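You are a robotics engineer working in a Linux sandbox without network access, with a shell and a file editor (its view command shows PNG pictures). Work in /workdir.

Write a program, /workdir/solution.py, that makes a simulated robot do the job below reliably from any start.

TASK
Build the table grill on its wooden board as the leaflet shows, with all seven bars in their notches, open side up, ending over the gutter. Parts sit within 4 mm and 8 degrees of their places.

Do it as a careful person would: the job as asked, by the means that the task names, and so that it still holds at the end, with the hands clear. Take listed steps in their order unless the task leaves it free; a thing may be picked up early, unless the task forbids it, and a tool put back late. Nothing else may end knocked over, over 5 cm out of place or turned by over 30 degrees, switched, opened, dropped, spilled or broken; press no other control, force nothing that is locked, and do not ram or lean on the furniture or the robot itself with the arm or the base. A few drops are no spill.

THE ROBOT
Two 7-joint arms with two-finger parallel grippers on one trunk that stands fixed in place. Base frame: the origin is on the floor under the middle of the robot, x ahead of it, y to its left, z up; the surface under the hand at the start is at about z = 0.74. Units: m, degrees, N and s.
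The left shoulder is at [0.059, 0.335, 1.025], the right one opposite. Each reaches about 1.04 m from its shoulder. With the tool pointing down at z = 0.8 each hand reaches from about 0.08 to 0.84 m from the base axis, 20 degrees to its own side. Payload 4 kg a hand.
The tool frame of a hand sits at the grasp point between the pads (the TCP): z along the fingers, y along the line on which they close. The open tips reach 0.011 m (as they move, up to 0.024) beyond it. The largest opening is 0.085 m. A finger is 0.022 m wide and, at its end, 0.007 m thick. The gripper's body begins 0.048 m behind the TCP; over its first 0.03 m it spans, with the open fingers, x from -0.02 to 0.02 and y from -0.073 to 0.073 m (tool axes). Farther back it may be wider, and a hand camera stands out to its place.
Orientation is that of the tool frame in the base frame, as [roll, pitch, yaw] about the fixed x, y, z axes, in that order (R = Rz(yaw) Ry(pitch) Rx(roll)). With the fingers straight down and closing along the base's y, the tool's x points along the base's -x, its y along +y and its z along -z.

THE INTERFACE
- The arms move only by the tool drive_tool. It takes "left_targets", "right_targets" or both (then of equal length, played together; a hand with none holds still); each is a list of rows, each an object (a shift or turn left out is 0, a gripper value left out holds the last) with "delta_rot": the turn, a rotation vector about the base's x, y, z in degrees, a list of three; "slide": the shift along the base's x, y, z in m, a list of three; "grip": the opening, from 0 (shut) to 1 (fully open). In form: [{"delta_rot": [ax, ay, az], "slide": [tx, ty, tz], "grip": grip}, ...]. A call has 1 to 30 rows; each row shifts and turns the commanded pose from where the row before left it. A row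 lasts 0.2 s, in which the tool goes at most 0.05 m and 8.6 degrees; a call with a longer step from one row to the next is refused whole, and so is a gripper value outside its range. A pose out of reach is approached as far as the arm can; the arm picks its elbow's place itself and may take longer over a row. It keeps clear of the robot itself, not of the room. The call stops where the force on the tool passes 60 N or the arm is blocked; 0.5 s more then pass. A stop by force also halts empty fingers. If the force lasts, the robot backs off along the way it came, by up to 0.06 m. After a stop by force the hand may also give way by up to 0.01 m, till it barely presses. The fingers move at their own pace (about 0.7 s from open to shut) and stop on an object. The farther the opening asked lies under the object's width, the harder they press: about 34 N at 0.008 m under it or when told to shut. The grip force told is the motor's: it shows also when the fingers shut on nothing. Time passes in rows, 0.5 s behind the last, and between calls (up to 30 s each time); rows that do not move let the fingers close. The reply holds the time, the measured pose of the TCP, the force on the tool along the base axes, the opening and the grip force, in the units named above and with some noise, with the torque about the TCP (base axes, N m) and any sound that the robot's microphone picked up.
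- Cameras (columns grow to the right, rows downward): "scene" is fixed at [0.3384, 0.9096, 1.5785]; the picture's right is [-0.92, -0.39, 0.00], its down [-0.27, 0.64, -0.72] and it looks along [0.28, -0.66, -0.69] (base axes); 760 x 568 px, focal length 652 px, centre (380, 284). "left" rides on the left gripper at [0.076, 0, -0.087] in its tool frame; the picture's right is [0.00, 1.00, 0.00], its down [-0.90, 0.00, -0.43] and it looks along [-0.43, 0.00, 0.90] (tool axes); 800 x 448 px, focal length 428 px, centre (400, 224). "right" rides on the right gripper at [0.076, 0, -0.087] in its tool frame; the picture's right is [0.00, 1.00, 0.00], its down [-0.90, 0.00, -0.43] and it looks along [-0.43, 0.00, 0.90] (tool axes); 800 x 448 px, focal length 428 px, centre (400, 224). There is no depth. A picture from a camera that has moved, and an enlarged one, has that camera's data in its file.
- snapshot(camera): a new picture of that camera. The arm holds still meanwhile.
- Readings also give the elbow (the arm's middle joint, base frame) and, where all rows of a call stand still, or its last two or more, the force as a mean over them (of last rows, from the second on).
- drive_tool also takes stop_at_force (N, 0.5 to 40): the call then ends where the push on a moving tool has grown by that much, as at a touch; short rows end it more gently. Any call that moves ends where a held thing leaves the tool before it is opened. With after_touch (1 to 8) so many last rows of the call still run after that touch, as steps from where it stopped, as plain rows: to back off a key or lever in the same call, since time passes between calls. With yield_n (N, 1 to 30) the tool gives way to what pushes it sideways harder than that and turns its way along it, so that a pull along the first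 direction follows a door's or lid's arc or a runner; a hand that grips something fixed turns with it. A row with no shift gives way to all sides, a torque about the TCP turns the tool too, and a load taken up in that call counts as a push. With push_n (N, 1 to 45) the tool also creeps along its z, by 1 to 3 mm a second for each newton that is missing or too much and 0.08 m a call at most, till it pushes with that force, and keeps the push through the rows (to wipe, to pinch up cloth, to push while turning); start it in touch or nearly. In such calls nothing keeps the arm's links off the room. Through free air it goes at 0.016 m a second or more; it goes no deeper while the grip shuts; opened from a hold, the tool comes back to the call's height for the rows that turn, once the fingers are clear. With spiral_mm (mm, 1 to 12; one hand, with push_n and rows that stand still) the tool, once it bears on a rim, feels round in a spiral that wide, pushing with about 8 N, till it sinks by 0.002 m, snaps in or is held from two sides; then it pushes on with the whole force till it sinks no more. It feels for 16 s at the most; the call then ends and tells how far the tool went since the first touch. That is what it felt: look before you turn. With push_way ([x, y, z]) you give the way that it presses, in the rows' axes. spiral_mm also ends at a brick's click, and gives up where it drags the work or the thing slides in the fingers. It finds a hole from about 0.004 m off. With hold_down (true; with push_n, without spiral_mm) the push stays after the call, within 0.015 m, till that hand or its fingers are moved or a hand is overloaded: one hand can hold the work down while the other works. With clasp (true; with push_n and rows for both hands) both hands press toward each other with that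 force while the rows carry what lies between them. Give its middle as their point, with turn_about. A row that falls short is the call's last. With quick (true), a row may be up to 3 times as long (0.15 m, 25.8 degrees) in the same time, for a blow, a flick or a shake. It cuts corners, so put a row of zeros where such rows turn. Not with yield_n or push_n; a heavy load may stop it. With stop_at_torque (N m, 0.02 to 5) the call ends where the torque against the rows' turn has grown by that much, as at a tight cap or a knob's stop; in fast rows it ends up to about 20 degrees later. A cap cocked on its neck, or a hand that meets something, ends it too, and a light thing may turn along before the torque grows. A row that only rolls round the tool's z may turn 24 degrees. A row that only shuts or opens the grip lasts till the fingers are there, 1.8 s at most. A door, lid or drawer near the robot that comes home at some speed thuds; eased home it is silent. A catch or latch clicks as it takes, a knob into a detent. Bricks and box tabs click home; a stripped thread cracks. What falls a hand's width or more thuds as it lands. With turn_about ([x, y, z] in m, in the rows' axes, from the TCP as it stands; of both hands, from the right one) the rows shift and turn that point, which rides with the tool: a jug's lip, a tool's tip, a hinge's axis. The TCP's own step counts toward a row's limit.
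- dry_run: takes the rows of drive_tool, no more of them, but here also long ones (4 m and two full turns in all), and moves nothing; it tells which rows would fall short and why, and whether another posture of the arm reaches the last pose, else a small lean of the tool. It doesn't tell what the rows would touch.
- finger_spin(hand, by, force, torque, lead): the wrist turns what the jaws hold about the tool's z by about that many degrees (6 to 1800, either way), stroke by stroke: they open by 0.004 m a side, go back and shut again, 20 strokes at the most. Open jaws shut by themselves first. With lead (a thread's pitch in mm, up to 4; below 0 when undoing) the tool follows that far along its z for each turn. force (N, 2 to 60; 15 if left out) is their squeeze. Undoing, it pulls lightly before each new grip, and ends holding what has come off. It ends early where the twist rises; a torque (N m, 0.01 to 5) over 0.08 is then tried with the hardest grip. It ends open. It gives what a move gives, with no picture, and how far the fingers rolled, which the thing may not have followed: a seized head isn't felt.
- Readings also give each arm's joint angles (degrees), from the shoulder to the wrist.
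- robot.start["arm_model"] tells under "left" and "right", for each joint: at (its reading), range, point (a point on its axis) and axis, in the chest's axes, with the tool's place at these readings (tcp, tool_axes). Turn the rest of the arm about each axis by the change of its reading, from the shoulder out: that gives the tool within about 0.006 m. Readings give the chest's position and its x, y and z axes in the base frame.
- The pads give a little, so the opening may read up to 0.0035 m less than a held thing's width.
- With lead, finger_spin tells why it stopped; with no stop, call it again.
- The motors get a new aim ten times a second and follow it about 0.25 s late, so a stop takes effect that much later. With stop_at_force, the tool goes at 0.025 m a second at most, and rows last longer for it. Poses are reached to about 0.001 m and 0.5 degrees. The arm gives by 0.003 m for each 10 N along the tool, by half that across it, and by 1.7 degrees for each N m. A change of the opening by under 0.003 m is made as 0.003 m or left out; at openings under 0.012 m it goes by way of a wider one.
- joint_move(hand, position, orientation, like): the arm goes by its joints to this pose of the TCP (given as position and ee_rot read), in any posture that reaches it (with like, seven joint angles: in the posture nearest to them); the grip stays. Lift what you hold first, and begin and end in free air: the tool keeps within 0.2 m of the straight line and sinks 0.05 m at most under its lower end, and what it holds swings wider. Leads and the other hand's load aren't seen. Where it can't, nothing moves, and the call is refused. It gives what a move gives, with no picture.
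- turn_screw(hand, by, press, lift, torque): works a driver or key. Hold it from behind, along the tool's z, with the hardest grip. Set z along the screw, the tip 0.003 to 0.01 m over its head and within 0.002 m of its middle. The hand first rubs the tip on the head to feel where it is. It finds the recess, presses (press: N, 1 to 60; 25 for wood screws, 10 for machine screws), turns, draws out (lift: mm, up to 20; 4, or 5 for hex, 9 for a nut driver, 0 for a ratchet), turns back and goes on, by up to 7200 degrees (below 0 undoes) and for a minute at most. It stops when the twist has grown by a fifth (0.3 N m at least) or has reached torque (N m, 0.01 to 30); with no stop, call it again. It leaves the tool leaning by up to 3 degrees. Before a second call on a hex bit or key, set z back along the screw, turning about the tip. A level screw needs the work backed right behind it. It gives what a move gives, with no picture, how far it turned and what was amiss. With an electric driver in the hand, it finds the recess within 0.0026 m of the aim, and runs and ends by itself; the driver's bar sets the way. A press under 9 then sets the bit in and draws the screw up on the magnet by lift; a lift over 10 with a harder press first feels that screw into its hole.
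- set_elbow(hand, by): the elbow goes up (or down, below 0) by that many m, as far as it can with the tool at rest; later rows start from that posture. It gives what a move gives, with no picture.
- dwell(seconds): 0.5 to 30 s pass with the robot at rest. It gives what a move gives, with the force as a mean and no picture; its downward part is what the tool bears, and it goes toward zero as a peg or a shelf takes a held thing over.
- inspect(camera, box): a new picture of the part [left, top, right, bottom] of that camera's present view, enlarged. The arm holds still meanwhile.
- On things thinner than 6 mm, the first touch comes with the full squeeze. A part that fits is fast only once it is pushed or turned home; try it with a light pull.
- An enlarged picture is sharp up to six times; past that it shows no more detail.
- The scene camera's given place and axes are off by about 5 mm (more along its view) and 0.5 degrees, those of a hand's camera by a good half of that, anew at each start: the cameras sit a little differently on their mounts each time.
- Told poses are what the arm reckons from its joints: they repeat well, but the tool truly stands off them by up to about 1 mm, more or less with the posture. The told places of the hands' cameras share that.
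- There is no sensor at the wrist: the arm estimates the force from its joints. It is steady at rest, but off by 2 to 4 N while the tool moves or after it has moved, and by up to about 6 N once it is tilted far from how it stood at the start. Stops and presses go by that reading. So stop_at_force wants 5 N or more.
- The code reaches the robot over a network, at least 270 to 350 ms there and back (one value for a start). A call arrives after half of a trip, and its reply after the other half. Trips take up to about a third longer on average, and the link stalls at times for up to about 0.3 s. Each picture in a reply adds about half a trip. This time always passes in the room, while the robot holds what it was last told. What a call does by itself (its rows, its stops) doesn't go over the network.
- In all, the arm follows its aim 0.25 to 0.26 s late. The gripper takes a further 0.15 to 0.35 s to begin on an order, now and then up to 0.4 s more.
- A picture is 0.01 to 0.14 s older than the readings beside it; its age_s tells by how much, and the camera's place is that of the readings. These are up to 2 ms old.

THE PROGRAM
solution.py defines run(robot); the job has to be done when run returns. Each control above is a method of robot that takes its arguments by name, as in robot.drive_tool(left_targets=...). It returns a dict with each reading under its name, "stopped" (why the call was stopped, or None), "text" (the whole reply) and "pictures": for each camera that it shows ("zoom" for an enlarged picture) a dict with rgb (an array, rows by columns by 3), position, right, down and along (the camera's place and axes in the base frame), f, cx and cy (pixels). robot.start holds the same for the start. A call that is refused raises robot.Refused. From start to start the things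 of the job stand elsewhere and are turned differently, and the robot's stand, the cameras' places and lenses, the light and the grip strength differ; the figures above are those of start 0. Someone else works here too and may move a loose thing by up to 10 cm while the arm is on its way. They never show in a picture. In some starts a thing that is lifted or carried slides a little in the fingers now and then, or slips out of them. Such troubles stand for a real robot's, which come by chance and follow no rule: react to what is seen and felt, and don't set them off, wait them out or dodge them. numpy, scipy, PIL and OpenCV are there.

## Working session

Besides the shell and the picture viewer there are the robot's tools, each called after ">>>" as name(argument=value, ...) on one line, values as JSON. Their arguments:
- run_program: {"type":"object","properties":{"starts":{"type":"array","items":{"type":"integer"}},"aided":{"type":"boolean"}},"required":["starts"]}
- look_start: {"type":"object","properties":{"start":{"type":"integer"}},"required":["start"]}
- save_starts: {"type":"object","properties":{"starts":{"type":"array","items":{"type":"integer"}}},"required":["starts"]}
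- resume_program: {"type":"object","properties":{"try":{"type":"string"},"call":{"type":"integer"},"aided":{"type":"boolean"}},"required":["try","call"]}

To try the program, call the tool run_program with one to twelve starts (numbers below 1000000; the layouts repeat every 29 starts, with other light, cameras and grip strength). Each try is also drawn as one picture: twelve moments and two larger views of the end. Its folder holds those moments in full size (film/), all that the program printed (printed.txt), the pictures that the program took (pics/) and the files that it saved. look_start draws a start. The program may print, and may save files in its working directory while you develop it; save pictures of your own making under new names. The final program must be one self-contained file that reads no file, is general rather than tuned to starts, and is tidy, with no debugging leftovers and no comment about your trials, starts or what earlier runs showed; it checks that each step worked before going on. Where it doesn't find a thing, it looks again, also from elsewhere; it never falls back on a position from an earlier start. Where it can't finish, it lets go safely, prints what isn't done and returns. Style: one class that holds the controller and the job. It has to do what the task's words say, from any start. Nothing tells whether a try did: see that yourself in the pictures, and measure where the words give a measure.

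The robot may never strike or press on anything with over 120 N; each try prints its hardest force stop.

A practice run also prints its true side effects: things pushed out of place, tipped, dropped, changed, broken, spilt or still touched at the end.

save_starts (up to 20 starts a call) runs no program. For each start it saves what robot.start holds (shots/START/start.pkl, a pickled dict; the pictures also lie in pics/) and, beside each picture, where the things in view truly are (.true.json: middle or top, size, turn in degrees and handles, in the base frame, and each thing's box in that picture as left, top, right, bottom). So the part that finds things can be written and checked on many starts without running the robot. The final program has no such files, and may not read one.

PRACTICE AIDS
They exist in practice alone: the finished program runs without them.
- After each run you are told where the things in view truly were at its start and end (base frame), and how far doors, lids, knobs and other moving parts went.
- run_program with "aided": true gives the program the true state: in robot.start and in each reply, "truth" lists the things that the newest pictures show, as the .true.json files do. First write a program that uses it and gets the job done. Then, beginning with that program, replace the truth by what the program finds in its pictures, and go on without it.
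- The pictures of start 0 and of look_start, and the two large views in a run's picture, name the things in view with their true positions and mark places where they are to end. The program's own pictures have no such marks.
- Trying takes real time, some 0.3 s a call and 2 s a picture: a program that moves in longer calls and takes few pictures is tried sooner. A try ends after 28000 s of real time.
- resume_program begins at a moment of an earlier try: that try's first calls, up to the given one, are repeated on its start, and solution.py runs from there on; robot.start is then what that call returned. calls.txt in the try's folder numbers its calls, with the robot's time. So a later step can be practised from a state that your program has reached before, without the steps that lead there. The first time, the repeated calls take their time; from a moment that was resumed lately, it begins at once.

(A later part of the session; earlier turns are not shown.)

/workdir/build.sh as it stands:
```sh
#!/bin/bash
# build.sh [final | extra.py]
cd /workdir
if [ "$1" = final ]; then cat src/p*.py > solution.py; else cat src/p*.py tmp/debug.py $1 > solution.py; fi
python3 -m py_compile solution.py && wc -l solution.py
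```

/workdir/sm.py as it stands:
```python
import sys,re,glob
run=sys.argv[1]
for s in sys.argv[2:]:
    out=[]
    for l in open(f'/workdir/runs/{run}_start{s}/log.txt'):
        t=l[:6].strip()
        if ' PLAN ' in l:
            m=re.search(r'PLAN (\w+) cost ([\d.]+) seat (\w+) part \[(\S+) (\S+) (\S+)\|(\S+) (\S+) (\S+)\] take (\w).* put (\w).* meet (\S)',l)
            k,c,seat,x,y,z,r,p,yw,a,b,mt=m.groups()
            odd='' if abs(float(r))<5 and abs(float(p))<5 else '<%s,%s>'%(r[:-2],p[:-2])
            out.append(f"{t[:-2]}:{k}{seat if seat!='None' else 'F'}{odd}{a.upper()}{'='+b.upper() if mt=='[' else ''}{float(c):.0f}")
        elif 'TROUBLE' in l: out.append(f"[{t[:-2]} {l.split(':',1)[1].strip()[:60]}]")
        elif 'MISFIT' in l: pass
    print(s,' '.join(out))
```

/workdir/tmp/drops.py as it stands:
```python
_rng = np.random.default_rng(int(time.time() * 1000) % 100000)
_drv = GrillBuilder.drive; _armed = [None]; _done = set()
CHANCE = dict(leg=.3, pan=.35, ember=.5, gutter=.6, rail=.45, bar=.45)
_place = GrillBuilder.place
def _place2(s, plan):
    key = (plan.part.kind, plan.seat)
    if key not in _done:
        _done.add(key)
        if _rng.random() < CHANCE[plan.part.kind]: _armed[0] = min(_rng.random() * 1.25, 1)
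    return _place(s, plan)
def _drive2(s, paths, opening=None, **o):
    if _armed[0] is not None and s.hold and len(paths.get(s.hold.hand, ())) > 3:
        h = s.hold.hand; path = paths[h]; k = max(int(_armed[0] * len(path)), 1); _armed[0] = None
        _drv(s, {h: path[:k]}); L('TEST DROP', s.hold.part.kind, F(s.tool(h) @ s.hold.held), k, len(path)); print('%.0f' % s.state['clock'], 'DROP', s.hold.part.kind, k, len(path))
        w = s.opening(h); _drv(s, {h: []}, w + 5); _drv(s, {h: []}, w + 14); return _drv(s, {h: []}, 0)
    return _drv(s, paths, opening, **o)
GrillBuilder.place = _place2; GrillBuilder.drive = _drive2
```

>>> run_program(starts=[37,39,59,62,70,71], aided=true)

```text
start 37: the program ran to its end; ended at 880 s after 440 calls; force stops 0; side effects: none; picture: runs/021_start37/film.png
truly, at the start (base frame, m): wooden grill board middle [0.675, -0.028, 0.752], turned -91.0 degrees; steel grill leg middle [0.522, 0.106, 0.772], turned -153.0 degrees; steel grill leg middle [0.615, 0.155, 0.772], turned 97.0 degrees; steel grill leg middle [0.713, -0.297, 0.772], turned -90.0 degrees; steel grill leg middle [0.473, -0.309, 0.772], turned -156.0 degrees; black fire pan middle [0.773, 0.322, 0.78], turned 171.0 degrees; brown ember pan middle [0.549, 0.281, 0.752], turned -91.0 degrees; brass grease gutter middle [0.83, 0.038, 0.75], turned -108.0 degrees; notched rail middle [0.787, -0.321, 0.765], turned -73.0 degrees; notched rail middle [0.832, -0.307, 0.765], turned -73.0 degrees; steel channel bar middle [0.592, -0.216, 0.748], turned -87.0 degrees; steel channel bar middle [0.6, -0.274, 0.748], turned -91.0 degrees; steel channel bar middle [0.584, -0.315, 0.748], turned -90.0 degrees; steel channel bar middle [0.55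, -0.356, 0.748], turned -85.0 degrees; steel channel bar middle [0.614, -0.403, 0.748], turned -91.0 degrees; steel channel bar middle [0.556, -0.449, 0.748], turned -99.0 degrees
truly, at the end (base frame, m): wooden grill board middle [0.675, -0.028, 0.752], turned -91.0 degrees; steel grill leg middle [0.617, 0.078, 0.784], turned -80.0 degrees; steel grill leg middle [0.737, 0.076, 0.784], turned 52.0 degrees; steel grill leg middle [0.733, -0.134, 0.784], turned -107.0 degrees; steel grill leg middle [0.613, -0.132, 0.784], turned -128.0 degrees; black fire pan middle [0.658, -0.027, 0.844], turned -91.0 degrees; brown ember pan middle [0.675, -0.027, 0.819], turned -91.0 degrees; brass grease gutter middle [0.579, -0.026, 0.841], turned 89.0 degrees; notched rail middle [0.723, -0.029, 0.851], turned 89.0 degrees; notched rail middle [0.626, -0.027, 0.851], turned 89.0 degrees; steel channel bar middle [0.668, 0.071, 0.868], turned -91.0 degrees; steel channel bar middle [0.666, 0.038, 0.868], turned -91.0 degrees; steel channel bar middle [0.667, 0.006, 0.868], turned -91.0 degrees; steel channel bar middle [0.666, -0.027, 0.868], turned -91.0 degrees; steel channel bar middle [0.666, -0.06, 0.868], turned -91.0 degrees; steel channel bar middle [0.664, -0.093, 0.868], turned -91.0 degrees
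end 880.3 seated 16

start 39: the program ran to its end; ended at 1133 s after 518 calls; force stops 0; side effects: none; picture: runs/021_start39/film.png
truly, at the start (base frame, m): wooden grill board middle [0.615, 0.15, 0.752], turned -90.0 degrees; steel grill leg middle [0.521, 0.388, 0.772], turned -119.0 degrees; steel grill leg middle [0.807, 0.281, 0.772], turned 131.0 degrees; steel grill leg middle [0.416, -0.132, 0.772], turned -179.0 degrees; steel grill leg middle [0.432, 0.289, 0.772], turned -150.0 degrees; black fire pan middle [0.769, 0.516, 0.78], turned 89.0 degrees; brown ember pan middle [0.508, 0.521, 0.752], turned 79.0 degrees; brass grease gutter middle [0.778, 0.131, 0.75], turned 102.0 degrees; notched rail middle [0.714, -0.135, 0.765], turned -93.0 degrees; notched rail middle [0.762, -0.138, 0.765], turned -93.0 degrees; steel channel bar middle [0.527, -0.025, 0.748], turned -89.0 degrees; steel channel bar middle [0.515, -0.077, 0.748], turned -85.0 degrees; steel channel bar middle [0.563, -0.123, 0.748], turned -90.0 degrees; steel channel bar middle [0.551, -0.165, 0.748], turned -87.0 degrees; steel channel bar middle [0.534, -0.205, 0.748], turned -91.0 degrees; steel channel bar middle [0.516, -0.254, 0.748], turned -93.0 degrees
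truly, at the end (base frame, m): wooden grill board middle [0.615, 0.15, 0.752], turned -90.0 degrees; steel grill leg middle [0.555, 0.045, 0.784], turned -90.0 degrees; steel grill leg middle [0.676, 0.255, 0.784], turned 41.0 degrees; steel grill leg middle [0.675, 0.045, 0.784], turned 103.0 degrees; steel grill leg middle [0.556, 0.255, 0.784], turned 119.0 degrees; black fire pan middle [0.6, 0.151, 0.844], turned -90.0 degrees; brown ember pan middle [0.617, 0.15, 0.819], turned -90.0 degrees; brass grease gutter middle [0.521, 0.15, 0.841], turned -90.0 degrees; notched rail middle [0.664, 0.151, 0.851], turned -90.0 degrees; notched rail middle [0.568, 0.151, 0.851], turned -90.0 degrees; steel channel bar middle [0.607, 0.249, 0.868], turned 90.0 degrees; steel channel bar middle [0.607, 0.052, 0.868], turned -90.0 degrees; steel channel bar middle [0.607, 0.217, 0.868], turned -90.0 degrees; steel channel bar middle [0.607, 0.184, 0.868], turned -90.0 degrees; steel channel bar middle [0.607, 0.118, 0.868], turned 90.0 degrees; steel channel bar middle [0.607, 0.084, 0.868], turned 90.0 degrees
569 TROUBLE drive the fingers are empty
835 TROUBLE drive the fingers are empty
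end 1132.3 seated 16

start 59: the program ran to its end; ended at 845 s after 434 calls; force stops 0; side effects: none; picture: runs/021_start59/film.png
truly, at the start (base frame, m): wooden grill board middle [0.605, 0.113, 0.752], turned -92.0 degrees; steel grill leg middle [0.441, 0.289, 0.772], turned -16.0 degrees; steel grill leg middle [0.585, -0.06, 0.772], turned -54.0 degrees; steel grill leg middle [0.488, -0.055, 0.772], turned -53.0 degrees; steel grill leg middle [0.427, 0.074, 0.772], turned 25.0 degrees; black fire pan middle [0.755, 0.503, 0.78], turned 107.0 degrees; brown ember pan middle [0.507, 0.454, 0.752], turned -90.0 degrees; brass grease gutter middle [0.783, 0.01, 0.75], turned 91.0 degrees; notched rail middle [0.674, -0.178, 0.765], turned -93.0 degrees; notched rail middle [0.722, -0.181, 0.765], turned -93.0 degrees; steel channel bar middle [0.413, -0.204, 0.748], turned 175.0 degrees; steel channel bar middle [0.54, -0.124, 0.748], turned -89.0 degrees; steel channel bar middle [0.535, -0.201, 0.748], turned -79.0 degrees; steel channel bar middle [0.89, -0.263, 0.748], turned -49.0 degrees; steel channel bar middle [0.545, -0.466, 0.748], turned 66.0 degrees; steel channel bar middle [0.534, -0.279, 0.748], turned -95.0 degrees
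truly, at the end (base frame, m): wooden grill board middle [0.605, 0.113, 0.752], turned -92.0 degrees; steel grill leg middle [0.669, 0.216, 0.784], turned -110.0 degrees; steel grill leg middle [0.662, 0.006, 0.784], turned -71.0 degrees; steel grill leg middle [0.542, 0.01, 0.784], turned -39.0 degrees; steel grill leg middle [0.549, 0.22, 0.784], turned -37.0 degrees; black fire pan middle [0.59, 0.113, 0.844], turned -92.0 degrees; brown ember pan middle [0.607, 0.113, 0.819], turned 88.0 degrees; brass grease gutter middle [0.512, 0.116, 0.841], turned 88.0 degrees; notched rail middle [0.655, 0.111, 0.851], turned -92.0 degrees; notched rail middle [0.558, 0.114, 0.851], turned -92.0 degrees; steel channel bar middle [0.6, 0.179, 0.868], turned -92.0 degrees; steel channel bar middle [0.6, 0.211, 0.868], turned -92.0 degrees; steel channel bar middle [0.598, 0.113, 0.868], turned 88.0 degrees; steel channel bar middle [0.594, 0.014, 0.868], turned -92.0 degrees; steel channel bar middle [0.594, 0.047, 0.868], turned 88.0 degrees; steel channel bar middle [0.597, 0.08, 0.868], turned -92.0 degrees
end 844.7 seated 16

start 62: the program ran to its end; ended at 1009 s after 519 calls; force stops 0; side effects: none; picture: runs/021_start62/film.png
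truly, at the start (base frame, m): wooden grill board middle [0.665, 0.05, 0.752], turned -90.0 degrees; steel grill leg middle [0.58, 0.242, 0.772], turned -111.0 degrees; steel grill leg middle [0.543, 0.201, 0.772], turned 78.0 degrees; steel grill leg middle [0.547, 0.029, 0.772], turned 39.0 degrees; steel grill leg middle [0.461, -0.139, 0.772], turned -23.0 degrees; black fire pan middle [0.712, 0.35, 0.78], turned 90.0 degrees; brown ember pan middle [0.54, 0.483, 0.752], turned -98.0 degrees; brass grease gutter middle [0.826, 0.016, 0.75], turned -91.0 degrees; notched rail middle [0.711, -0.238, 0.765], turned -87.0 degrees; notched rail middle [0.759, -0.236, 0.765], turned -87.0 degrees; steel channel bar middle [0.574, -0.121, 0.748], turned -97.0 degrees; steel channel bar middle [0.582, -0.174, 0.748], turned -86.0 degrees; steel channel bar middle [0.878, -0.342, 0.748], turned 42.0 degrees; steel channel bar middle [0.568, -0.273, 0.748], turned -81.0 degrees; steel channel bar middle [0.58, -0.221, 0.748], turned 96.0 degrees; steel channel bar middle [0.547, -0.364, 0.748], turned -90.0 degrees
truly, at the end (base frame, m): wooden grill board middle [0.665, 0.05, 0.752], turned -90.0 degrees; steel grill leg middle [0.605, 0.155, 0.784], turned 93.0 degrees; steel grill leg middle [0.725, -0.055, 0.784], turned 54.0 degrees; steel grill leg middle [0.605, -0.055, 0.784], turned -10.0 degrees; black fire pan middle [0.649, 0.049, 0.844], turned -90.0 degrees; brown ember pan middle [0.666, 0.049, 0.819], turned 90.0 degrees; brass grease gutter middle [0.572, 0.051, 0.841], turned 90.0 degrees; notched rail middle [0.714, 0.05, 0.851], turned -90.0 degrees; notched rail middle [0.618, 0.049, 0.851], turned -90.0 degrees; steel channel bar middle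 [0.657, 0.148, 0.868], turned -90.0 degrees; steel channel bar middle [0.657, 0.115, 0.868], turned -90.0 degrees; steel channel bar middle [0.657, -0.05, 0.868], turned 90.0 degrees; steel channel bar middle [0.656, 0.049, 0.868], turned -90.0 degrees; steel channel bar middle [0.657, 0.083, 0.868], turned 90.0 degrees; steel channel bar middle [0.656, 0.016, 0.868], turned -90.0 degrees; steel channel bar middle [0.657, -0.016, 0.868], turned -90.0 degrees
206 TROUBLE measure the leg has shifted in the fingers
800 TROUBLE drive the fingers are empty
end 1009.2 seated 16

start 70: the program ran to its end; ended at 800 s after 420 calls; force stops 0; side effects: none; picture: runs/021_start70/film.png
truly, at the start (base frame, m): wooden grill board middle [0.591, 0.144, 0.752], turned -89.0 degrees; steel grill leg middle [0.41, 0.094, 0.772], turned -15.0 degrees; steel grill leg middle [0.414, 0.054, 0.772], turned -96.0 degrees; steel grill leg middle [0.636, 0.36, 0.772], turned 92.0 degrees; steel grill leg middle [0.458, 0.292, 0.772], turned -84.0 degrees; black fire pan middle [0.734, 0.527, 0.78], turned -26.0 degrees; brown ember pan middle [0.485, 0.424, 0.752], turned -109.0 degrees; brass grease gutter middle [0.781, 0.076, 0.75], turned -110.0 degrees; notched rail middle [0.75, -0.183, 0.765], turned -86.0 degrees; notched rail middle [0.797, -0.18, 0.765], turned -86.0 degrees; steel channel bar middle [0.513, -0.025, 0.748], turned -84.0 degrees; steel channel bar middle [0.532, -0.067, 0.748], turned -89.0 degrees; steel channel bar middle [0.533, -0.111, 0.748], turned -96.0 degrees; steel channel bar middle [0.412, -0.177, 0.748], turned -4.0 degrees; steel channel bar middle [0.528, -0.213, 0.748], turned -83.0 degrees; steel channel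 bar middle [0.689, -0.16, 0.748], turned -10.0 degrees
truly, at the end (base frame, m): wooden grill board middle [0.591, 0.144, 0.752], turned -89.0 degrees; steel grill leg middle [0.533, 0.038, 0.784], turned -73.0 degrees; steel grill leg middle [0.652, 0.04, 0.784], turned -66.0 degrees; steel grill leg middle [0.649, 0.25, 0.784], turned 93.0 degrees; steel grill leg middle [0.53, 0.248, 0.784], turned -53.0 degrees; black fire pan middle [0.575, 0.144, 0.844], turned -89.0 degrees; brown ember pan middle [0.592, 0.144, 0.819], turned 91.0 degrees; brass grease gutter middle [0.497, 0.145, 0.841], turned -89.0 degrees; notched rail middle [0.64, 0.145, 0.851], turned -89.0 degrees; notched rail middle [0.543, 0.144, 0.851], turned -89.0 degrees; steel channel bar middle [0.58, 0.243, 0.868], turned 91.0 degrees; steel channel bar middle [0.581, 0.211, 0.868], turned -89.0 degrees; steel channel bar middle [0.583, 0.178, 0.868], turned -89.0 degrees; steel channel bar middle [0.583, 0.079, 0.868], turned -90.0 degrees; steel channel bar middle [0.583, 0.112, 0.868], turned 91.0 degrees; steel channel bar middle [0.583, 0.145, 0.868], turned -89.0 degrees
end 799.4 seated 16

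start 71: the program ran to its end; ended at 835 s after 417 calls; force stops 0; side effects: none; picture: runs/021_start71/film.png
truly, at the start (base frame, m): wooden grill board middle [0.547, 0.068, 0.752], turned -94.0 degrees; steel grill leg middle [0.366, 0.174, 0.772], turned -96.0 degrees; steel grill leg middle [0.417, 0.2, 0.772], turned 120.0 degrees; steel grill leg middle [0.358, 0.063, 0.772], turned 139.0 degrees; steel grill leg middle [0.357, 0.114, 0.772], turned -18.0 degrees; black fire pan middle [0.663, 0.388, 0.78], turned -82.0 degrees; brown ember pan middle [0.431, 0.363, 0.752], turned -78.0 degrees; brass grease gutter middle [0.7, 0.062, 0.75], turned 91.0 degrees; notched rail middle [0.679, -0.263, 0.765], turned -82.0 degrees; notched rail middle [0.726, -0.256, 0.765], turned -82.0 degrees; steel channel bar middle [0.478, -0.132, 0.748], turned -89.0 degrees; steel channel bar middle [0.447, -0.171, 0.748], turned -90.0 degrees; steel channel bar middle [0.532, -0.256, 0.748], turned -92.0 degrees; steel channel bar middle [0.366, -0.057, 0.748], turned -1.0 degrees; steel channel bar middle [0.444, -0.298, 0.748], turned -88.0 degrees; steel channel bar middle [0.456, -0.337, 0.748], turned -91.0 degrees
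truly, at the end (base frame, m): wooden grill board middle [0.547, 0.068, 0.752], turned -94.0 degrees; steel grill leg middle [0.495, 0.176, 0.784], turned -85.0 degrees; steel grill leg middle [0.614, 0.168, 0.784], turned 26.0 degrees; steel grill leg middle [0.601, -0.041, 0.784], turned 166.0 degrees; steel grill leg middle [0.481, -0.033, 0.784], turned -21.0 degrees; black fire pan middle [0.532, 0.07, 0.844], turned -94.0 degrees; brown ember pan middle [0.548, 0.069, 0.819], turned 86.0 degrees; brass grease gutter middle [0.455, 0.074, 0.841], turned -94.0 degrees; notched rail middle [0.597, 0.065, 0.851], turned -94.0 degrees; notched rail middle [0.501, 0.071, 0.851], turned -94.0 degrees; steel channel bar middle [0.542, 0.102, 0.868], turned -94.0 degrees; steel channel bar middle [0.54, 0.069, 0.868], turned -94.0 degrees; steel channel bar middle [0.545, 0.135, 0.868], turned 86.0 degrees; steel channel bar middle [0.547, 0.168, 0.868], turned 86.0 degrees; steel channel bar middle [0.538, 0.036, 0.868], turned -94.0 degrees; steel channel bar middle [0.536, 0.003, 0.868], turned -94.0 degrees
end 835.0 seated 16
```

```bash
cd /workdir && cat judge.py | head -50; ./py judge.py 021 37 39 59 62 70 71; python3 sm.py 021 62 | head -60
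```

```text
"""judge.py RUN S..: true offsets of the seated parts at the end of aided runs"""
from dev import *
import sys
for s in sys.argv[2:]:
    W=pickle.load(open(rundir(sys.argv[1]+'_start'+s)+'/world.pkl','rb')) if False else pickle.load(open(f'/workdir/runs/{sys.argv[1]}_start{s}/world.pkl','rb'))
    last={}
    for c,ts in W['truths'][-6:]:
        for k in set(t['name'] for t in ts): last[k]=[t for t in ts if t['name']==k]
    T={KIND[k]:v for k,v in last.items()}
    def P(t,k):
        M=turn('z',t['yaw']); M[:3,3]=t['centre']; return M
    b=P(T['board'][0],'board'); p=P(T['pan'][0],'pan')
    if b[0,1]<0: b=b@turn('z',180)
    if p[0,1]<0: p=p@turn('z',180)
    p=p@shift(0,0.016,0); o=lambda A,M:'(%.1f %.1f z%.0f y%.1f)'%(*(1000*(inverse(A)@M)[:2,3]),1000*M[2,3],(heading(inverse(A)@M)+45)%90-45)
    print(s,'pan',o(b,p),*[k+' '+' '.join(o(p,P(t,k)) for t in sorted(T.get(k,[]),key=lambda t:(inverse(p)@P(t,k))[0,3])) for k in ('ember','gutter','rail','bar')])
37 pan (-0.7 -1.0 z844 y0.0) ember (-0.3 1.0 z819 y0.0) gutter (0.4 -95.0 z841 y0.0) rail (0.6 -48.0 z851 y0.0) (0.9 49.0 z851 y0.0) bar (-98.2 -7.7 z868 y0.0) (-65.1 -9.1 z868 y0.0) (-33.2 -7.6 z868 y0.0) (-0.1 -8.0 z868 y0.0) (32.9 -7.4 z868 y0.0) (65.9 -8.8 z868 y0.0)
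39 pan (-1.0 1.0 z844 y0.0) ember (1.0 1.0 z819 y0.0) gutter (1.0 -95.0 z841 y0.0) rail (0.0 48.0 z851 y0.0) (0.0 -48.0 z851 y0.0) bar (-98.0 -9.0 z868 y-0.0) (-66.0 -9.0 z868 y0.0) (-33.0 -9.0 z868 y0.0) (33.0 -9.0 z868 y-0.0) (67.0 -9.0 z868 y-0.0) (99.0 -9.0 z868 y0.0)
59 pan (0.5 1.0 z844 y0.0) ember (-0.6 1.0 z819 y0.0) gutter (-0.3 -94.1 z841 y0.0) rail (-0.3 49.0 z851 y0.0) (0.1 -48.0 z851 y0.0) bar (-98.3 -9.4 z868 y0.0) (-66.3 -8.3 z868 y0.0) (-0.3 -8.0 z868 y0.0) (32.7 -7.9 z868 y0.0) (65.8 -9.7 z868 y0.0) (98.8 -8.5 z868 y0.0)
62 pan (1.0 0.0 z844 y0.0) ember (0.0 1.0 z819 y-0.0) gutter (-2.0 -93.0 z841 y-0.0) rail (-1.0 49.0 z851 y0.0) (0.0 -47.0 z851 y0.0) bar (-99.0 -8.0 z868 y0.0) (-66.0 -8.0 z868 y0.0) (-34.0 -8.0 z868 y-0.0) (0.0 -9.0 z868 y0.0) (33.0 -9.0 z868 y0.0) (65.0 -8.0 z868 y0.0) (99.0 -8.0 z868 y-0.0)
70 pan (-0.3 0.0 z844 y0.0) ember (0.3 1.0 z819 y0.0) gutter (-2.4 -94.0 z841 y0.0) rail (-0.6 -48.0 z851 y0.0) (0.1 49.0 z851 y0.0) bar (-98.9 -9.3 z868 y0.0) (-66.9 -8.8 z868 y0.0) (-33.9 -7.4 z868 y0.0) (-0.9 -8.0 z868 y0.0) (32.1 -8.6 z868 y0.0) (65.1 -9.1 z868 y-1.0)
71 pan (-0.9 0.9 z844 y0.0) ember (-0.1 0.0 z819 y0.0) gutter (1.4 -93.1 z841 y0.0) rail (0.5 49.2 z851 y0.0) (1.2 -47.0 z851 y0.0) bar (-98.8 -7.9 z868 y0.0) (-65.7 -7.6 z868 y0.0) (-32.6 -8.3 z868 y0.0) (0.4 -7.9 z868 y0.0) (33.5 -7.6 z868 y0.0) (66.6 -7.3 z868 y0.0)
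62 21:leg1L0 84:leg3R0 132:leg0L0 176:leg2R0 [206 the leg has shifted in the fingers] 257:leg2R0 311:gutterFR6 349:pan0L1 398:ember0L1 448:gutter0R2 497:rail0R3 545:rail1R1 588:bar0L2 642:bar1L3 687:bar2R3 733:bar3R3 778:bar4R3 [800 the fingers are empty] 837:bar4R2 891:bar5R2 934:bar6R4
```

View /workdir/runs/021_start62/film.png

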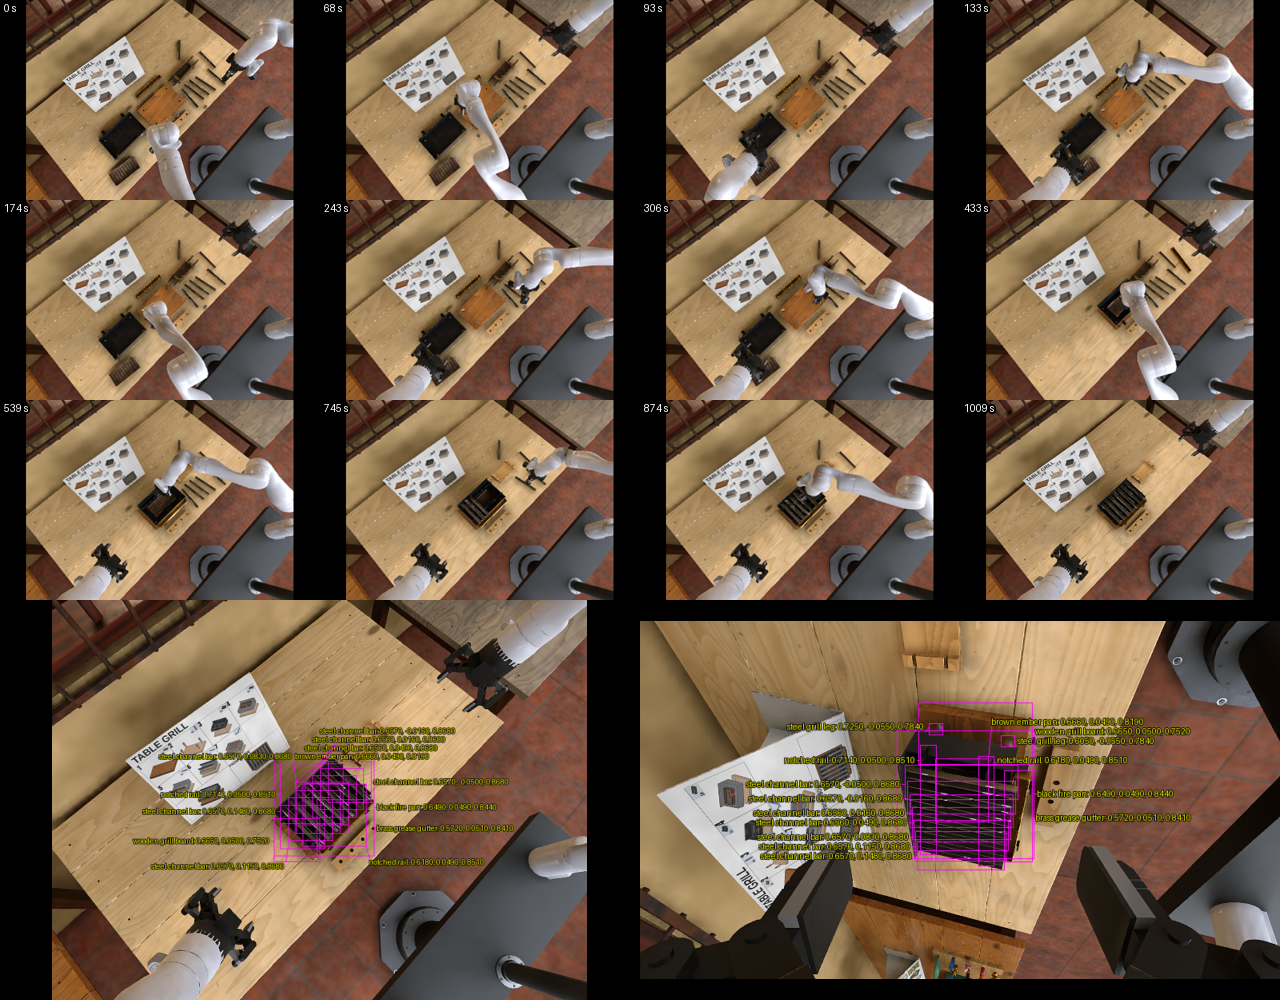

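```bash
cd /workdir && ./lg 021 62 176 262 210 | grep -v "^ *[0-9.]* *drive.*n[0-9] err" | head -50; python3 sm.py 021 37 39 59 70 71
```

```text
 176.4 fit#15 leg free q 0.56 w 0.50 base 0.75 (0.5 -0.2 0.3|0.1 -0.4 0) TRUE(0 0 -0 h-0)
 176.4 MISFIT leg True [0.5 -0.2 0.3|0.1 -0.4 0]
 176.4 PLAN leg cost 0 seat 2 part [460.1 -139.9 772|0 0 -0.2] take right [460.1 -139.9 790.4|180 0 -0.2] 19 39 put right [605.3 -54.9 802.4|180 0 15] 31 meet False held [0 0 18.4|180 0 180] cpu 0
 176.4 PICK
 176.4 PARK
 183.7 drive l [578.1 394.7 1152.1|164.1 22.7 83.8] n23 err (0.2 -1.1 0.1|-0.1 0.1 0.1) w 85.1 F [-0.9 -0.9 -1.1] q [-10 24 22 64 -37 93 -59] 
 187.5 drive r [452.7 -125.8 902.7|173.4 -14.8 1.8] n14 err (0.1 0.1 -0.9|-0.3 0.2 0.1) w 85.1 F [0.8 0.4 0.3] q [ 18 25 -26 109 36 46 -65] 
 189.8 fit#16 leg q 0.63 w 0.58 (0.7 -0.3 0|0 0 0) [460.8 -140.2 772|0 0 -0.2] TRUE(0 1 0 h0)
 192.1 drive r [460.3 -139.8 861.2|-179.7 0.1 -0.2] w 39.1 F [-0.3 0.3 0.3] 
 202.2 drive r [460.8 -141 790.5|-179.8 0.1 -0.3] w 18.8 F [-0.1 -1.2 0.9] 
 204.1 PLACE
 206.5 DRIFT left [-0.1 -2.6 1.3|-0.2 -0.1 0] 0.03
 206.5 fit#17 leg held q 0.13 w 0.02 base 0.74 (-0.5 -0.2 0|0.4 0.5 0) TRUE(0 1 -20 h1)
 206.5 TROUBLE in measure : the leg has shifted in the fingers
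 206.5 BACK_OFF
 206.5 SET_DOWN
 212.8 drive r [461.7 -139.8 809.8|179.8 -0.1 -0.1] n11 err (0.9 0.4 22.4|-0.2 -0.1 0.1) w 19.2 F [ 0.1 -1.3 1.9] 7 STOP stopped in row 6 q [ 7 40 -28 104 27 42 -50] 
 214.2 drive r [461.7 -139.9 809.8|179.8 -0.2 -0.1] w 38.8 F [ 0.1 -1.1 1.4] 
 218.8 SURVEY
 222.7 drive l [589.3 419.8 1054.7|180 0.2 -0.1] n14 err (-0.7 -0.2 -0.3|0 0.2 -0.1) w 85.1 F [-0.5 0.9 -0.7] q [-4 32 10 61 -6 87 14] 
 233.9 HUNT
 233.9 PARK
 239.4 drive l [578.1 394.7 1151.5|164.3 22.7 83.8] n14 err (0.7 -0.3 -0.5|-0.1 0.3 0) w 85.1 F [-0.4 -0.9 -0.8] q [ -8 25 27 64 -38 94 -57] 
 242.4 drive r [520.4 -112.6 961.5|-175.4 -2.1 40] n10 err (-0.6 -0.1 -1|0.3 -0.1 0.1) w 85.1 F [-0.8 -0.2 0.8] q [ -4 38 -46 80 23 71 -3] 
 246.5 drive r [430.2 -84.2 962.8|179.6 -1.3 120] n12 err (0.7 -0.2 0.1|0.1 -0.4 0) w 85.1 F [-0.2 0.6 1. ] q [ -8 39 -68 93 37 73 53] 
 250.1 drive r [430.2 -83.9 962.9|179.7 -1.4 119.9] w 85.1 F [-0.5 0.4 1.5] 
 257 drive r [484.2 -240.1 946.5|-153.2 -26.7 27.3] n13 err (0.4 -0.3 -1.5|0 0.1 0.1) w 85.1 F [-1. 0.7 0.9] q [-26 24 -17 111 -40 51 72] 
 257 HUNT#18 leg ev 140 q 0.61 w 0.56 [462.7 -138.3 773.1|0 -0.5 0] TRUE(-1 1 -1 h-0) around [ 461.73 -139.86 741.02] cpu 2.9
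 257 PLAN leg cost 0.3 seat 2 part [462.7 -138.3 773.1|0 -0.5 0] take right [464.4 -138.3 791.3|179.9 9.5 0] 19 39 put right [606.3 -55.1 802.2|180 10 14.9] 31 meet False held [1.4 0 18.3|180 -10 180] cpu 0
 257 PICK
 257 PARK
37 22:leg3R0 85:leg1L0 128:leg2R0 169:leg0L0 222:gutterFR5 276:pan0L1 332:ember0L1 376:gutter0L3 426:rail0R3 483:rail1R3 534:bar0R1 581:bar1R3 628:bar2R3 671:bar3R2 714:bar4R2 759:bar5R2 804:bar6R2
39 21:leg1L0 89:leg3R0 138:leg0L0 182:leg2L0 220:pan0L0 277:ember0L1 324:gutter0L3 381:rail0R4 436:rail1R1 481:bar0L1 545:bar1L2 [568 the fingers are empty] 610:bar1L3 685:bar2L3 744:bar3R3 807:bar4R3 [835 the fingers are empty] 898:bar4R3 968:bar5R3 1022:bar6<90,0>L=R6
59 21:leg1L0 82:leg3R0 131:leg0L0 174:leg2R0 219:pan0L0 281:ember0L1 328:gutter0L4 375:rail0R3 427:rail1R0 471:bar0L0 524:bar1L3 571:bar2R3 622:bar3R3 668:bar4R2 715:bar5R2 763:bar6R3
70 21:leg1L0 84:leg3L0 123:leg0L0 161:leg2L0 197:pan0L0 251:ember0L1 296:gutter0R5 348:rail0R4 389:rail1R3 431:bar0L2 498:bar1L2 541:bar2L2 586:bar3R3 635:bar4R3 680:bar5R2 726:bar6R2
71 22:leg1L0 84:leg3L0 122:leg0L0 158:leg2L0 197:pan0L0 242:ember0L1 294:gutter0L3 351:rail0R2 405:rail1R0 450:bar0L0 509:bar1R3 566:bar2R3 615:bar3R2 659:bar4R2 708:bar5R2 758:bar6R2
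```

```bash
cd /workdir && sed -i 's/^CHANCE = .*/CHANCE = dict(leg=.08, pan=.55, ember=.5, gutter=.55, rail=.45, bar=.08)/' tmp/drops.py && sed -i 's/^_rng = .*/import os; _rng = np.random.default_rng(int(time.time() * 1000) % 100000 + os.getpid())/' tmp/drops.py && ./build.sh tmp/drops.py
```

```text
1935 solution.py
```

>>> run_program(starts=[87,89,90,93,96,101], aided=true)

```text
start 87: the program ran to its end; ended at 1028 s after 508 calls; force stops 0; side effects: none; picture: runs/022_start87/film.png
truly, at the start (base frame, m): wooden grill board middle [0.639, 0.139, 0.752], turned 109.0 degrees; steel grill leg middle [0.431, 0.265, 0.772], turned 55.0 degrees; steel grill leg middle [0.478, 0.282, 0.772], turned 113.0 degrees; steel grill leg middle [0.442, -0.177, 0.772], turned 3.0 degrees; steel grill leg middle [0.423, 0.077, 0.772], turned 170.0 degrees; black fire pan middle [0.707, 0.467, 0.78], turned 162.0 degrees; brown ember pan middle [0.496, 0.46, 0.752], turned -87.0 degrees; brass grease gutter middle [0.806, -0.043, 0.75], turned -88.0 degrees; notched rail middle [0.692, -0.192, 0.765], turned -87.0 degrees; notched rail middle [0.74, -0.19, 0.765], turned -87.0 degrees; steel channel bar middle [0.547, -0.138, 0.748], turned 69.0 degrees; steel channel bar middle [0.405, -0.031, 0.748], turned 179.0 degrees; steel channel bar middle [0.548, -0.058, 0.748], turned -93.0 degrees; steel channel bar middle [0.555, -0.202, 0.748], turned -89.0 degrees; steel channel bar middle [0.502, -0.246, 0.748], turned -83.0 degrees; steel channel bar middle [0.534, -0.301, 0.748], turned -89.0 degrees
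truly, at the end (base frame, m): wooden grill board middle [0.639, 0.139, 0.752], turned 109.0 degrees; steel grill leg middle [0.617, 0.02, 0.784], turned 37.0 degrees; steel grill leg middle [0.73, 0.058, 0.784], turned 115.0 degrees; black fire pan middle [0.624, 0.133, 0.844], turned -71.0 degrees; brown ember pan middle [0.639, 0.139, 0.819], turned 109.0 degrees; brass grease gutter middle [0.548, 0.109, 0.841], turned -71.0 degrees; notched rail middle [0.685, 0.154, 0.851], turned -71.0 degrees; notched rail middle [0.594, 0.123, 0.851], turned -71.0 degrees; steel channel bar middle [0.621, 0.167, 0.868], turned 109.0 degrees; steel channel bar middle [0.61, 0.198, 0.868], turned -71.0 degrees; steel channel bar middle [0.599, 0.229, 0.868], turned -71.0 degrees; steel channel bar middle [0.652, 0.073, 0.868], turned -71.0 degrees; steel channel bar middle [0.663, 0.042, 0.868], turned -71.0 degrees; steel channel bar middle [0.642, 0.104, 0.868], turned -71.0 degrees; steel channel bar middle [0.63, 0.135, 0.868], turned 109.0 degrees
104 DROP leg 7 8
109 TROUBLE drive the fingers are empty
solution.py:1869: UserWarning: Gimbal lock detected. Setting third angle to zero since it is not possible to uniquely determine all angles.
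  if after: after(self, r, *a, **k)
solution.py:1368: UserWarning: Gimbal lock detected. Setting third angle to zero since it is not possible to uniquely determine all angles.
  return fit_pose(views, SHAPES[thing.kind], thing.pose, sigma, outlines(self.others(thing)),
903 DROP bar 11 18
907 TROUBLE drive the fingers are empty
end 1028.3 seated 16

start 89: the program ran to its end; ended at 1238 s after 516 calls; force stops 0; side effects: none; picture: runs/022_start89/film.png
truly, at the start (base frame, m): wooden grill board middle [0.59, -0.013, 0.752], turned -89.0 degrees; steel grill leg middle [0.425, -0.094, 0.772], turned 2.0 degrees; steel grill leg middle [0.65, -0.211, 0.772], turned 77.0 degrees; steel grill leg middle [0.461, -0.13, 0.772], turned 48.0 degrees; steel grill leg middle [0.413, -0.205, 0.772], turned -27.0 degrees; black fire pan middle [0.672, 0.393, 0.78], turned 90.0 degrees; brown ember pan middle [0.481, 0.423, 0.752], turned -87.0 degrees; brass grease gutter middle [0.737, -0.013, 0.75], turned -88.0 degrees; notched rail middle [0.709, -0.345, 0.765], turned -83.0 degrees; notched rail middle [0.757, -0.339, 0.765], turned -83.0 degrees; steel channel bar middle [0.534, -0.175, 0.748], turned -89.0 degrees; steel channel bar middle [0.53, -0.225, 0.748], turned -91.0 degrees; steel channel bar middle [0.517, -0.267, 0.748], turned -94.0 degrees; steel channel bar middle [0.51, -0.314, 0.748], turned -90.0 degrees; steel channel bar middle [0.522, -0.36, 0.748], turned -89.0 degrees; steel channel bar middle [0.536, -0.412, 0.748], turned -85.0 degrees
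truly, at the end (base frame, m): wooden grill board middle [0.59, -0.013, 0.752], turned -89.0 degrees; steel grill leg middle [0.532, -0.119, 0.784], turned 17.0 degrees; steel grill leg middle [0.651, -0.117, 0.784], turned 167.0 degrees; steel grill leg middle [0.649, 0.093, 0.784], turned -12.0 degrees; steel grill leg middle [0.529, 0.091, 0.784], turned -86.0 degrees; black fire pan middle [0.573, -0.014, 0.844], turned -89.0 degrees; brown ember pan middle [0.591, -0.013, 0.819], turned 91.0 degrees; brass grease gutter middle [0.496, -0.016, 0.841], turned 91.0 degrees; notched rail middle [0.637, -0.014, 0.851], turned -89.0 degrees; notched rail middle [0.569, -0.003, 0.843], turned 70.0 degrees; steel channel bar middle [0.53, 0.2, 0.748], turned -105.0 degrees; steel channel bar middle [0.53, -0.225, 0.748], turned -91.0 degrees; steel channel bar middle [0.517, -0.267, 0.748], turned -94.0 degrees; steel channel bar middle [0.51, -0.314, 0.748], turned -90.0 degrees; steel channel bar middle [0.522, -0.36, 0.748], turned -89.0 degrees; steel channel bar middle [0.536, -0.412, 0.748], turned -85.0 degrees
398 DROP gutter 22 43
403 TROUBLE drive the fingers are empty
582 TROUBLE place the gutter does not go into its seat
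724 DROP rail 19 19
728 TROUBLE drive the fingers are empty
818 DROP rail 29 36
822 TROUBLE drive the fingers are empty
911 TROUBLE drive stopped in row 11 (left hand): the held thing left the tool; the commanded pose is now the measured one
916 TROUBLE drive the fingers are empty
1000 TROUBLE choose no rail can be found and reached
1076 TROUBLE choose no rail can be found and reached
1153 TROUBLE choose no rail can be found and reached
1227 TROUBLE choose no rail can be found and reached
not done: rail, bar, bar, bar, bar, bar, bar, bar
end 1237.5 seated 8

start 90: the program ran to its end; ended at 1556 s after 718 calls; force stops 0; side effects: none; picture: runs/022_start90/film.png
truly, at the start (base frame, m): wooden grill board middle [0.619, -0.009, 0.752], turned -90.0 degrees; steel grill leg middle [0.501, 0.013, 0.772], turned -95.0 degrees; steel grill leg middle [0.685, 0.216, 0.772], turned -121.0 degrees; steel grill leg middle [0.494, 0.129, 0.772], turned -86.0 degrees; steel grill leg middle [0.473, -0.115, 0.772], turned 12.0 degrees; black fire pan middle [0.795, 0.414, 0.78], turned 96.0 degrees; brown ember pan middle [0.604, 0.344, 0.752], turned -107.0 degrees; brass grease gutter middle [0.762, -0.031, 0.75], turned -80.0 degrees; notched rail middle [0.685, -0.299, 0.765], turned -96.0 degrees; notched rail middle [0.733, -0.305, 0.765], turned -96.0 degrees; steel channel bar middle [0.56, -0.182, 0.748], turned -89.0 degrees; steel channel bar middle [0.506, -0.232, 0.748], turned -91.0 degrees; steel channel bar middle [0.534, -0.265, 0.748], turned -90.0 degrees; steel channel bar middle [0.515, -0.32, 0.748], turned -102.0 degrees; steel channel bar middle [0.582, -0.558, 0.748], turned -127.0 degrees; steel channel bar middle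 [0.48, -0.396, 0.748], turned 79.0 degrees
truly, at the end (base frame, m): wooden grill board middle [0.619, -0.009, 0.752], turned -90.0 degrees; steel grill leg middle [0.561, -0.115, 0.784], turned -79.0 degrees; steel grill leg middle [0.679, 0.096, 0.784], turned -103.0 degrees; steel grill leg middle [0.559, 0.095, 0.784], turned -179.0 degrees; steel grill leg middle [0.681, -0.113, 0.784], turned -63.0 degrees; black fire pan middle [0.605, -0.009, 0.844], turned -89.0 degrees; brown ember pan middle [0.619, -0.009, 0.819], turned -90.0 degrees; brass grease gutter middle [0.526, -0.009, 0.841], turned 91.0 degrees; notched rail middle [0.669, -0.009, 0.851], turned -89.0 degrees; notched rail middle [0.573, -0.009, 0.851], turned -89.0 degrees; steel channel bar middle [0.613, -0.042, 0.868], turned -90.0 degrees; steel channel bar middle [0.612, -0.075, 0.868], turned -90.0 degrees; steel channel bar middle [0.613, -0.108, 0.868], turned -90.0 degrees; steel channel bar middle [0.611, 0.09, 0.868], turned 91.0 degrees; steel channel bar middle [0.612, -0.01, 0.868], turned -90.0 degrees; steel channel bar middle [0.612, 0.056, 0.868], turned 91.0 degrees
356 DROP pan 45 45
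361 TROUBLE drive the fingers are empty
503 DROP ember 17 18
507 TROUBLE drive the fingers are empty
597 DROP gutter 12 14
601 TROUBLE drive the fingers are empty
1232 TROUBLE drive the fingers are empty
1358 TROUBLE check_bars a bar does not end over the gutter
1426 TROUBLE check_bars a bar does not end over the gutter
1493 TROUBLE check_bars a bar does not end over the gutter
end 1556.0 seated 16

start 93: the program ran to its end; ended at 923 s after 458 calls; force stops 0; side effects: none; picture: runs/022_start93/film.png
truly, at the start (base frame, m): wooden grill board middle [0.709, 0.053, 0.752], turned -89.0 degrees; steel grill leg middle [0.512, 0.419, 0.772], turned 74.0 degrees; steel grill leg middle [0.627, 0.224, 0.772], turned 125.0 degrees; steel grill leg middle [0.707, -0.118, 0.772], turned -173.0 degrees; steel grill leg middle [0.59, 0.136, 0.772], turned 173.0 degrees; black fire pan middle [0.765, 0.457, 0.78], turned 22.0 degrees; brown ember pan middle [0.547, 0.3, 0.752], turned -95.0 degrees; brass grease gutter middle [0.851, 0.009, 0.75], turned 87.0 degrees; notched rail middle [0.757, -0.269, 0.765], turned -94.0 degrees; notched rail middle [0.805, -0.273, 0.765], turned -94.0 degrees; steel channel bar middle [0.576, -0.112, 0.748], turned -89.0 degrees; steel channel bar middle [0.576, -0.187, 0.748], turned -87.0 degrees; steel channel bar middle [0.7, -0.258, 0.748], turned -5.0 degrees; steel channel bar middle [0.466, -0.204, 0.748], turned 180.0 degrees; steel channel bar middle [0.556, -0.324, 0.748], turned -95.0 degrees; steel channel bar middle [0.608, -0.471, 0.748], turned 119.0 degrees
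truly, at the end (base frame, m): wooden grill board middle [0.709, 0.053, 0.752], turned -89.0 degrees; steel grill leg middle [0.65, -0.053, 0.784], turned 90.0 degrees; steel grill leg middle [0.767, 0.158, 0.784], turned -161.0 degrees; steel grill leg middle [0.77, -0.051, 0.784], turned 158.0 degrees; steel grill leg middle [0.647, 0.157, 0.784], turned 129.0 degrees; black fire pan middle [0.692, 0.053, 0.844], turned -89.0 degrees; brown ember pan middle [0.708, 0.053, 0.819], turned -89.0 degrees; brass grease gutter middle [0.613, 0.052, 0.841], turned -89.0 degrees; notched rail middle [0.756, 0.054, 0.851], turned -89.0 degrees; notched rail middle [0.66, 0.052, 0.851], turned -89.0 degrees; steel channel bar middle [0.698, 0.152, 0.868], turned -89.0 degrees; steel channel bar middle [0.699, 0.119, 0.868], turned -90.0 degrees; steel channel bar middle [0.7, 0.086, 0.868], turned -89.0 degrees; steel channel bar middle [0.699, 0.053, 0.868], turned 91.0 degrees; steel channel bar middle [0.701, -0.013, 0.868], turned -89.0 degrees; steel channel bar middle [0.7, 0.02, 0.868], turned 91.0 degrees
268 TROUBLE pick the pan is not where it was
508 DROP rail 20 20
513 TROUBLE drive the fingers are empty
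end 922.6 seated 16

start 96: the program ran to its end; ended at 1012 s after 425 calls; force stops 0; side effects: none; picture: runs/022_start96/film.png
truly, at the start (base frame, m): wooden grill board middle [0.589, 0.137, 0.752], turned -86.0 degrees; steel grill leg middle [0.368, 0.43, 0.772], turned -80.0 degrees; steel grill leg middle [0.373, 0.005, 0.772], turned -130.0 degrees; steel grill leg middle [0.413, 0.008, 0.772], turned 86.0 degrees; steel grill leg middle [0.46, -0.021, 0.772], turned 138.0 degrees; black fire pan middle [0.647, 0.503, 0.78], turned 82.0 degrees; brown ember pan middle [0.457, 0.42, 0.752], turned -93.0 degrees; brass grease gutter middle [0.758, 0.106, 0.75], turned -83.0 degrees; notched rail middle [0.63, -0.175, 0.765], turned -101.0 degrees; notched rail middle [0.678, -0.184, 0.765], turned -101.0 degrees; steel channel bar middle [0.859, -0.093, 0.748], turned -160.0 degrees; steel channel bar middle [0.457, -0.079, 0.748], turned -91.0 degrees; steel channel bar middle [0.459, -0.123, 0.748], turned -93.0 degrees; steel channel bar middle [0.475, -0.167, 0.748], turned -90.0 degrees; steel channel bar middle [0.488, -0.214, 0.748], turned -84.0 degrees; steel channel bar middle [0.562, -0.388, 0.748], turned -108.0 degrees
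truly, at the end (base frame, m): wooden grill board middle [0.589, 0.137, 0.752], turned -86.0 degrees; steel grill leg middle [0.522, 0.237, 0.784], turned -166.0 degrees; steel grill leg middle [0.537, 0.028, 0.784], turned -50.0 degrees; steel grill leg middle [0.657, 0.036, 0.784], turned 150.0 degrees; steel grill leg middle [0.642, 0.246, 0.784], turned -158.0 degrees; black fire pan middle [0.574, 0.136, 0.844], turned -86.0 degrees; brown ember pan middle [0.59, 0.136, 0.819], turned 94.0 degrees; brass grease gutter middle [0.656, 0.116, 0.845], turned -86.0 degrees; notched rail middle [0.63, -0.175, 0.765], turned -101.0 degrees; notched rail middle [0.678, -0.184, 0.765], turned -101.0 degrees; steel channel bar middle [0.859, -0.093, 0.748], turned -160.0 degrees; steel channel bar middle [0.457, -0.079, 0.748], turned -91.0 degrees; steel channel bar middle [0.459, -0.123, 0.748], turned -93.0 degrees; steel channel bar middle [0.475, -0.167, 0.748], turned -90.0 degrees; steel channel bar middle [0.488, -0.214, 0.748], turned -84.0 degrees; pine rail rest middle [0.654, -0.18, 0.75], turned -101.0 degrees
321 DROP ember 15 35
326 TROUBLE drive the fingers are empty
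452 DROP gutter 10 17
456 TROUBLE drive the fingers are empty
538 TROUBLE pick the hand met something on its way to the gutter
610 TROUBLE pick the hand met something on its way to the gutter
688 TROUBLE pick the hand met something on its way to the gutter
771 TROUBLE pick the hand met something on its way to the gutter
845 TROUBLE pick the hand met something on its way to the gutter
919 TROUBLE pick the hand met something on its way to the gutter
1004 TROUBLE pick the hand met something on its way to the gutter
not done: gutter, rail, rail, bar, bar, bar, bar, bar, bar, bar
end 1012.3 seated 6

start 101: the program ran to its end; ended at 1098 s after 512 calls; force stops 0; side effects: none; picture: runs/022_start101/film.png
truly, at the start (base frame, m): wooden grill board middle [0.612, 0.013, 0.752], turned -90.0 degrees; steel grill leg middle [0.433, 0.181, 0.772], turned 70.0 degrees; steel grill leg middle [0.674, -0.159, 0.772], turned 74.0 degrees; steel grill leg middle [0.682, 0.191, 0.772], turned -143.0 degrees; steel grill leg middle [0.427, 0.14, 0.772], turned 90.0 degrees; black fire pan middle [0.765, 0.4, 0.78], turned -138.0 degrees; brown ember pan middle [0.51, 0.348, 0.752], turned -120.0 degrees; brass grease gutter middle [0.775, 0.038, 0.75], turned -96.0 degrees; notched rail middle [0.664, -0.358, 0.765], turned -87.0 degrees; notched rail middle [0.712, -0.355, 0.765], turned -87.0 degrees; steel channel bar middle [0.513, -0.164, 0.748], turned -94.0 degrees; steel channel bar middle [0.53, -0.231, 0.748], turned -89.0 degrees; steel channel bar middle [0.515, -0.265, 0.748], turned -89.0 degrees; steel channel bar middle [0.541, -0.311, 0.748], turned -83.0 degrees; steel channel bar middle [0.539, -0.359, 0.748], turned -91.0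 degrees; steel channel bar middle [0.53, -0.523, 0.748], turned -110.0 degrees
truly, at the end (base frame, m): wooden grill board middle [0.612, 0.013, 0.752], turned -90.0 degrees; steel grill leg middle [0.551, -0.092, 0.784], turned 102.0 degrees; steel grill leg middle [0.672, -0.093, 0.784], turned 164.0 degrees; black fire pan middle [0.596, 0.014, 0.844], turned -90.0 degrees; brown ember pan middle [0.613, 0.014, 0.819], turned 90.0 degrees; brass grease gutter middle [0.519, 0.014, 0.841], turned -90.0 degrees; notched rail middle [0.66, 0.013, 0.851], turned -90.0 degrees; notched rail middle [0.564, 0.013, 0.851], turned -90.0 degrees; steel channel bar middle [0.604, 0.112, 0.868], turned -90.0 degrees; steel channel bar middle [0.603, -0.052, 0.868], turned -90.0 degrees; steel channel bar middle [0.604, -0.085, 0.868], turned -90.0 degrees; steel channel bar middle [0.604, 0.079, 0.868], turned -91.0 degrees; steel channel bar middle [0.604, 0.046, 0.868], turned -91.0 degrees; steel channel bar middle [0.604, -0.019, 0.868], turned -90.0 degrees; steel channel bar middle [0.604, 0.013, 0.868], turned 89.0 degrees; pine rail rest middle [0.687, -0.357, 0.75], turned -87.0 degrees
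373 DROP gutter 16 17
377 TROUBLE drive the fingers are empty
465 TROUBLE check_hold the gutter is not between the fingers
601 DROP rail 20 20
606 TROUBLE drive the fingers are empty
end 1097.7 seated 16
```

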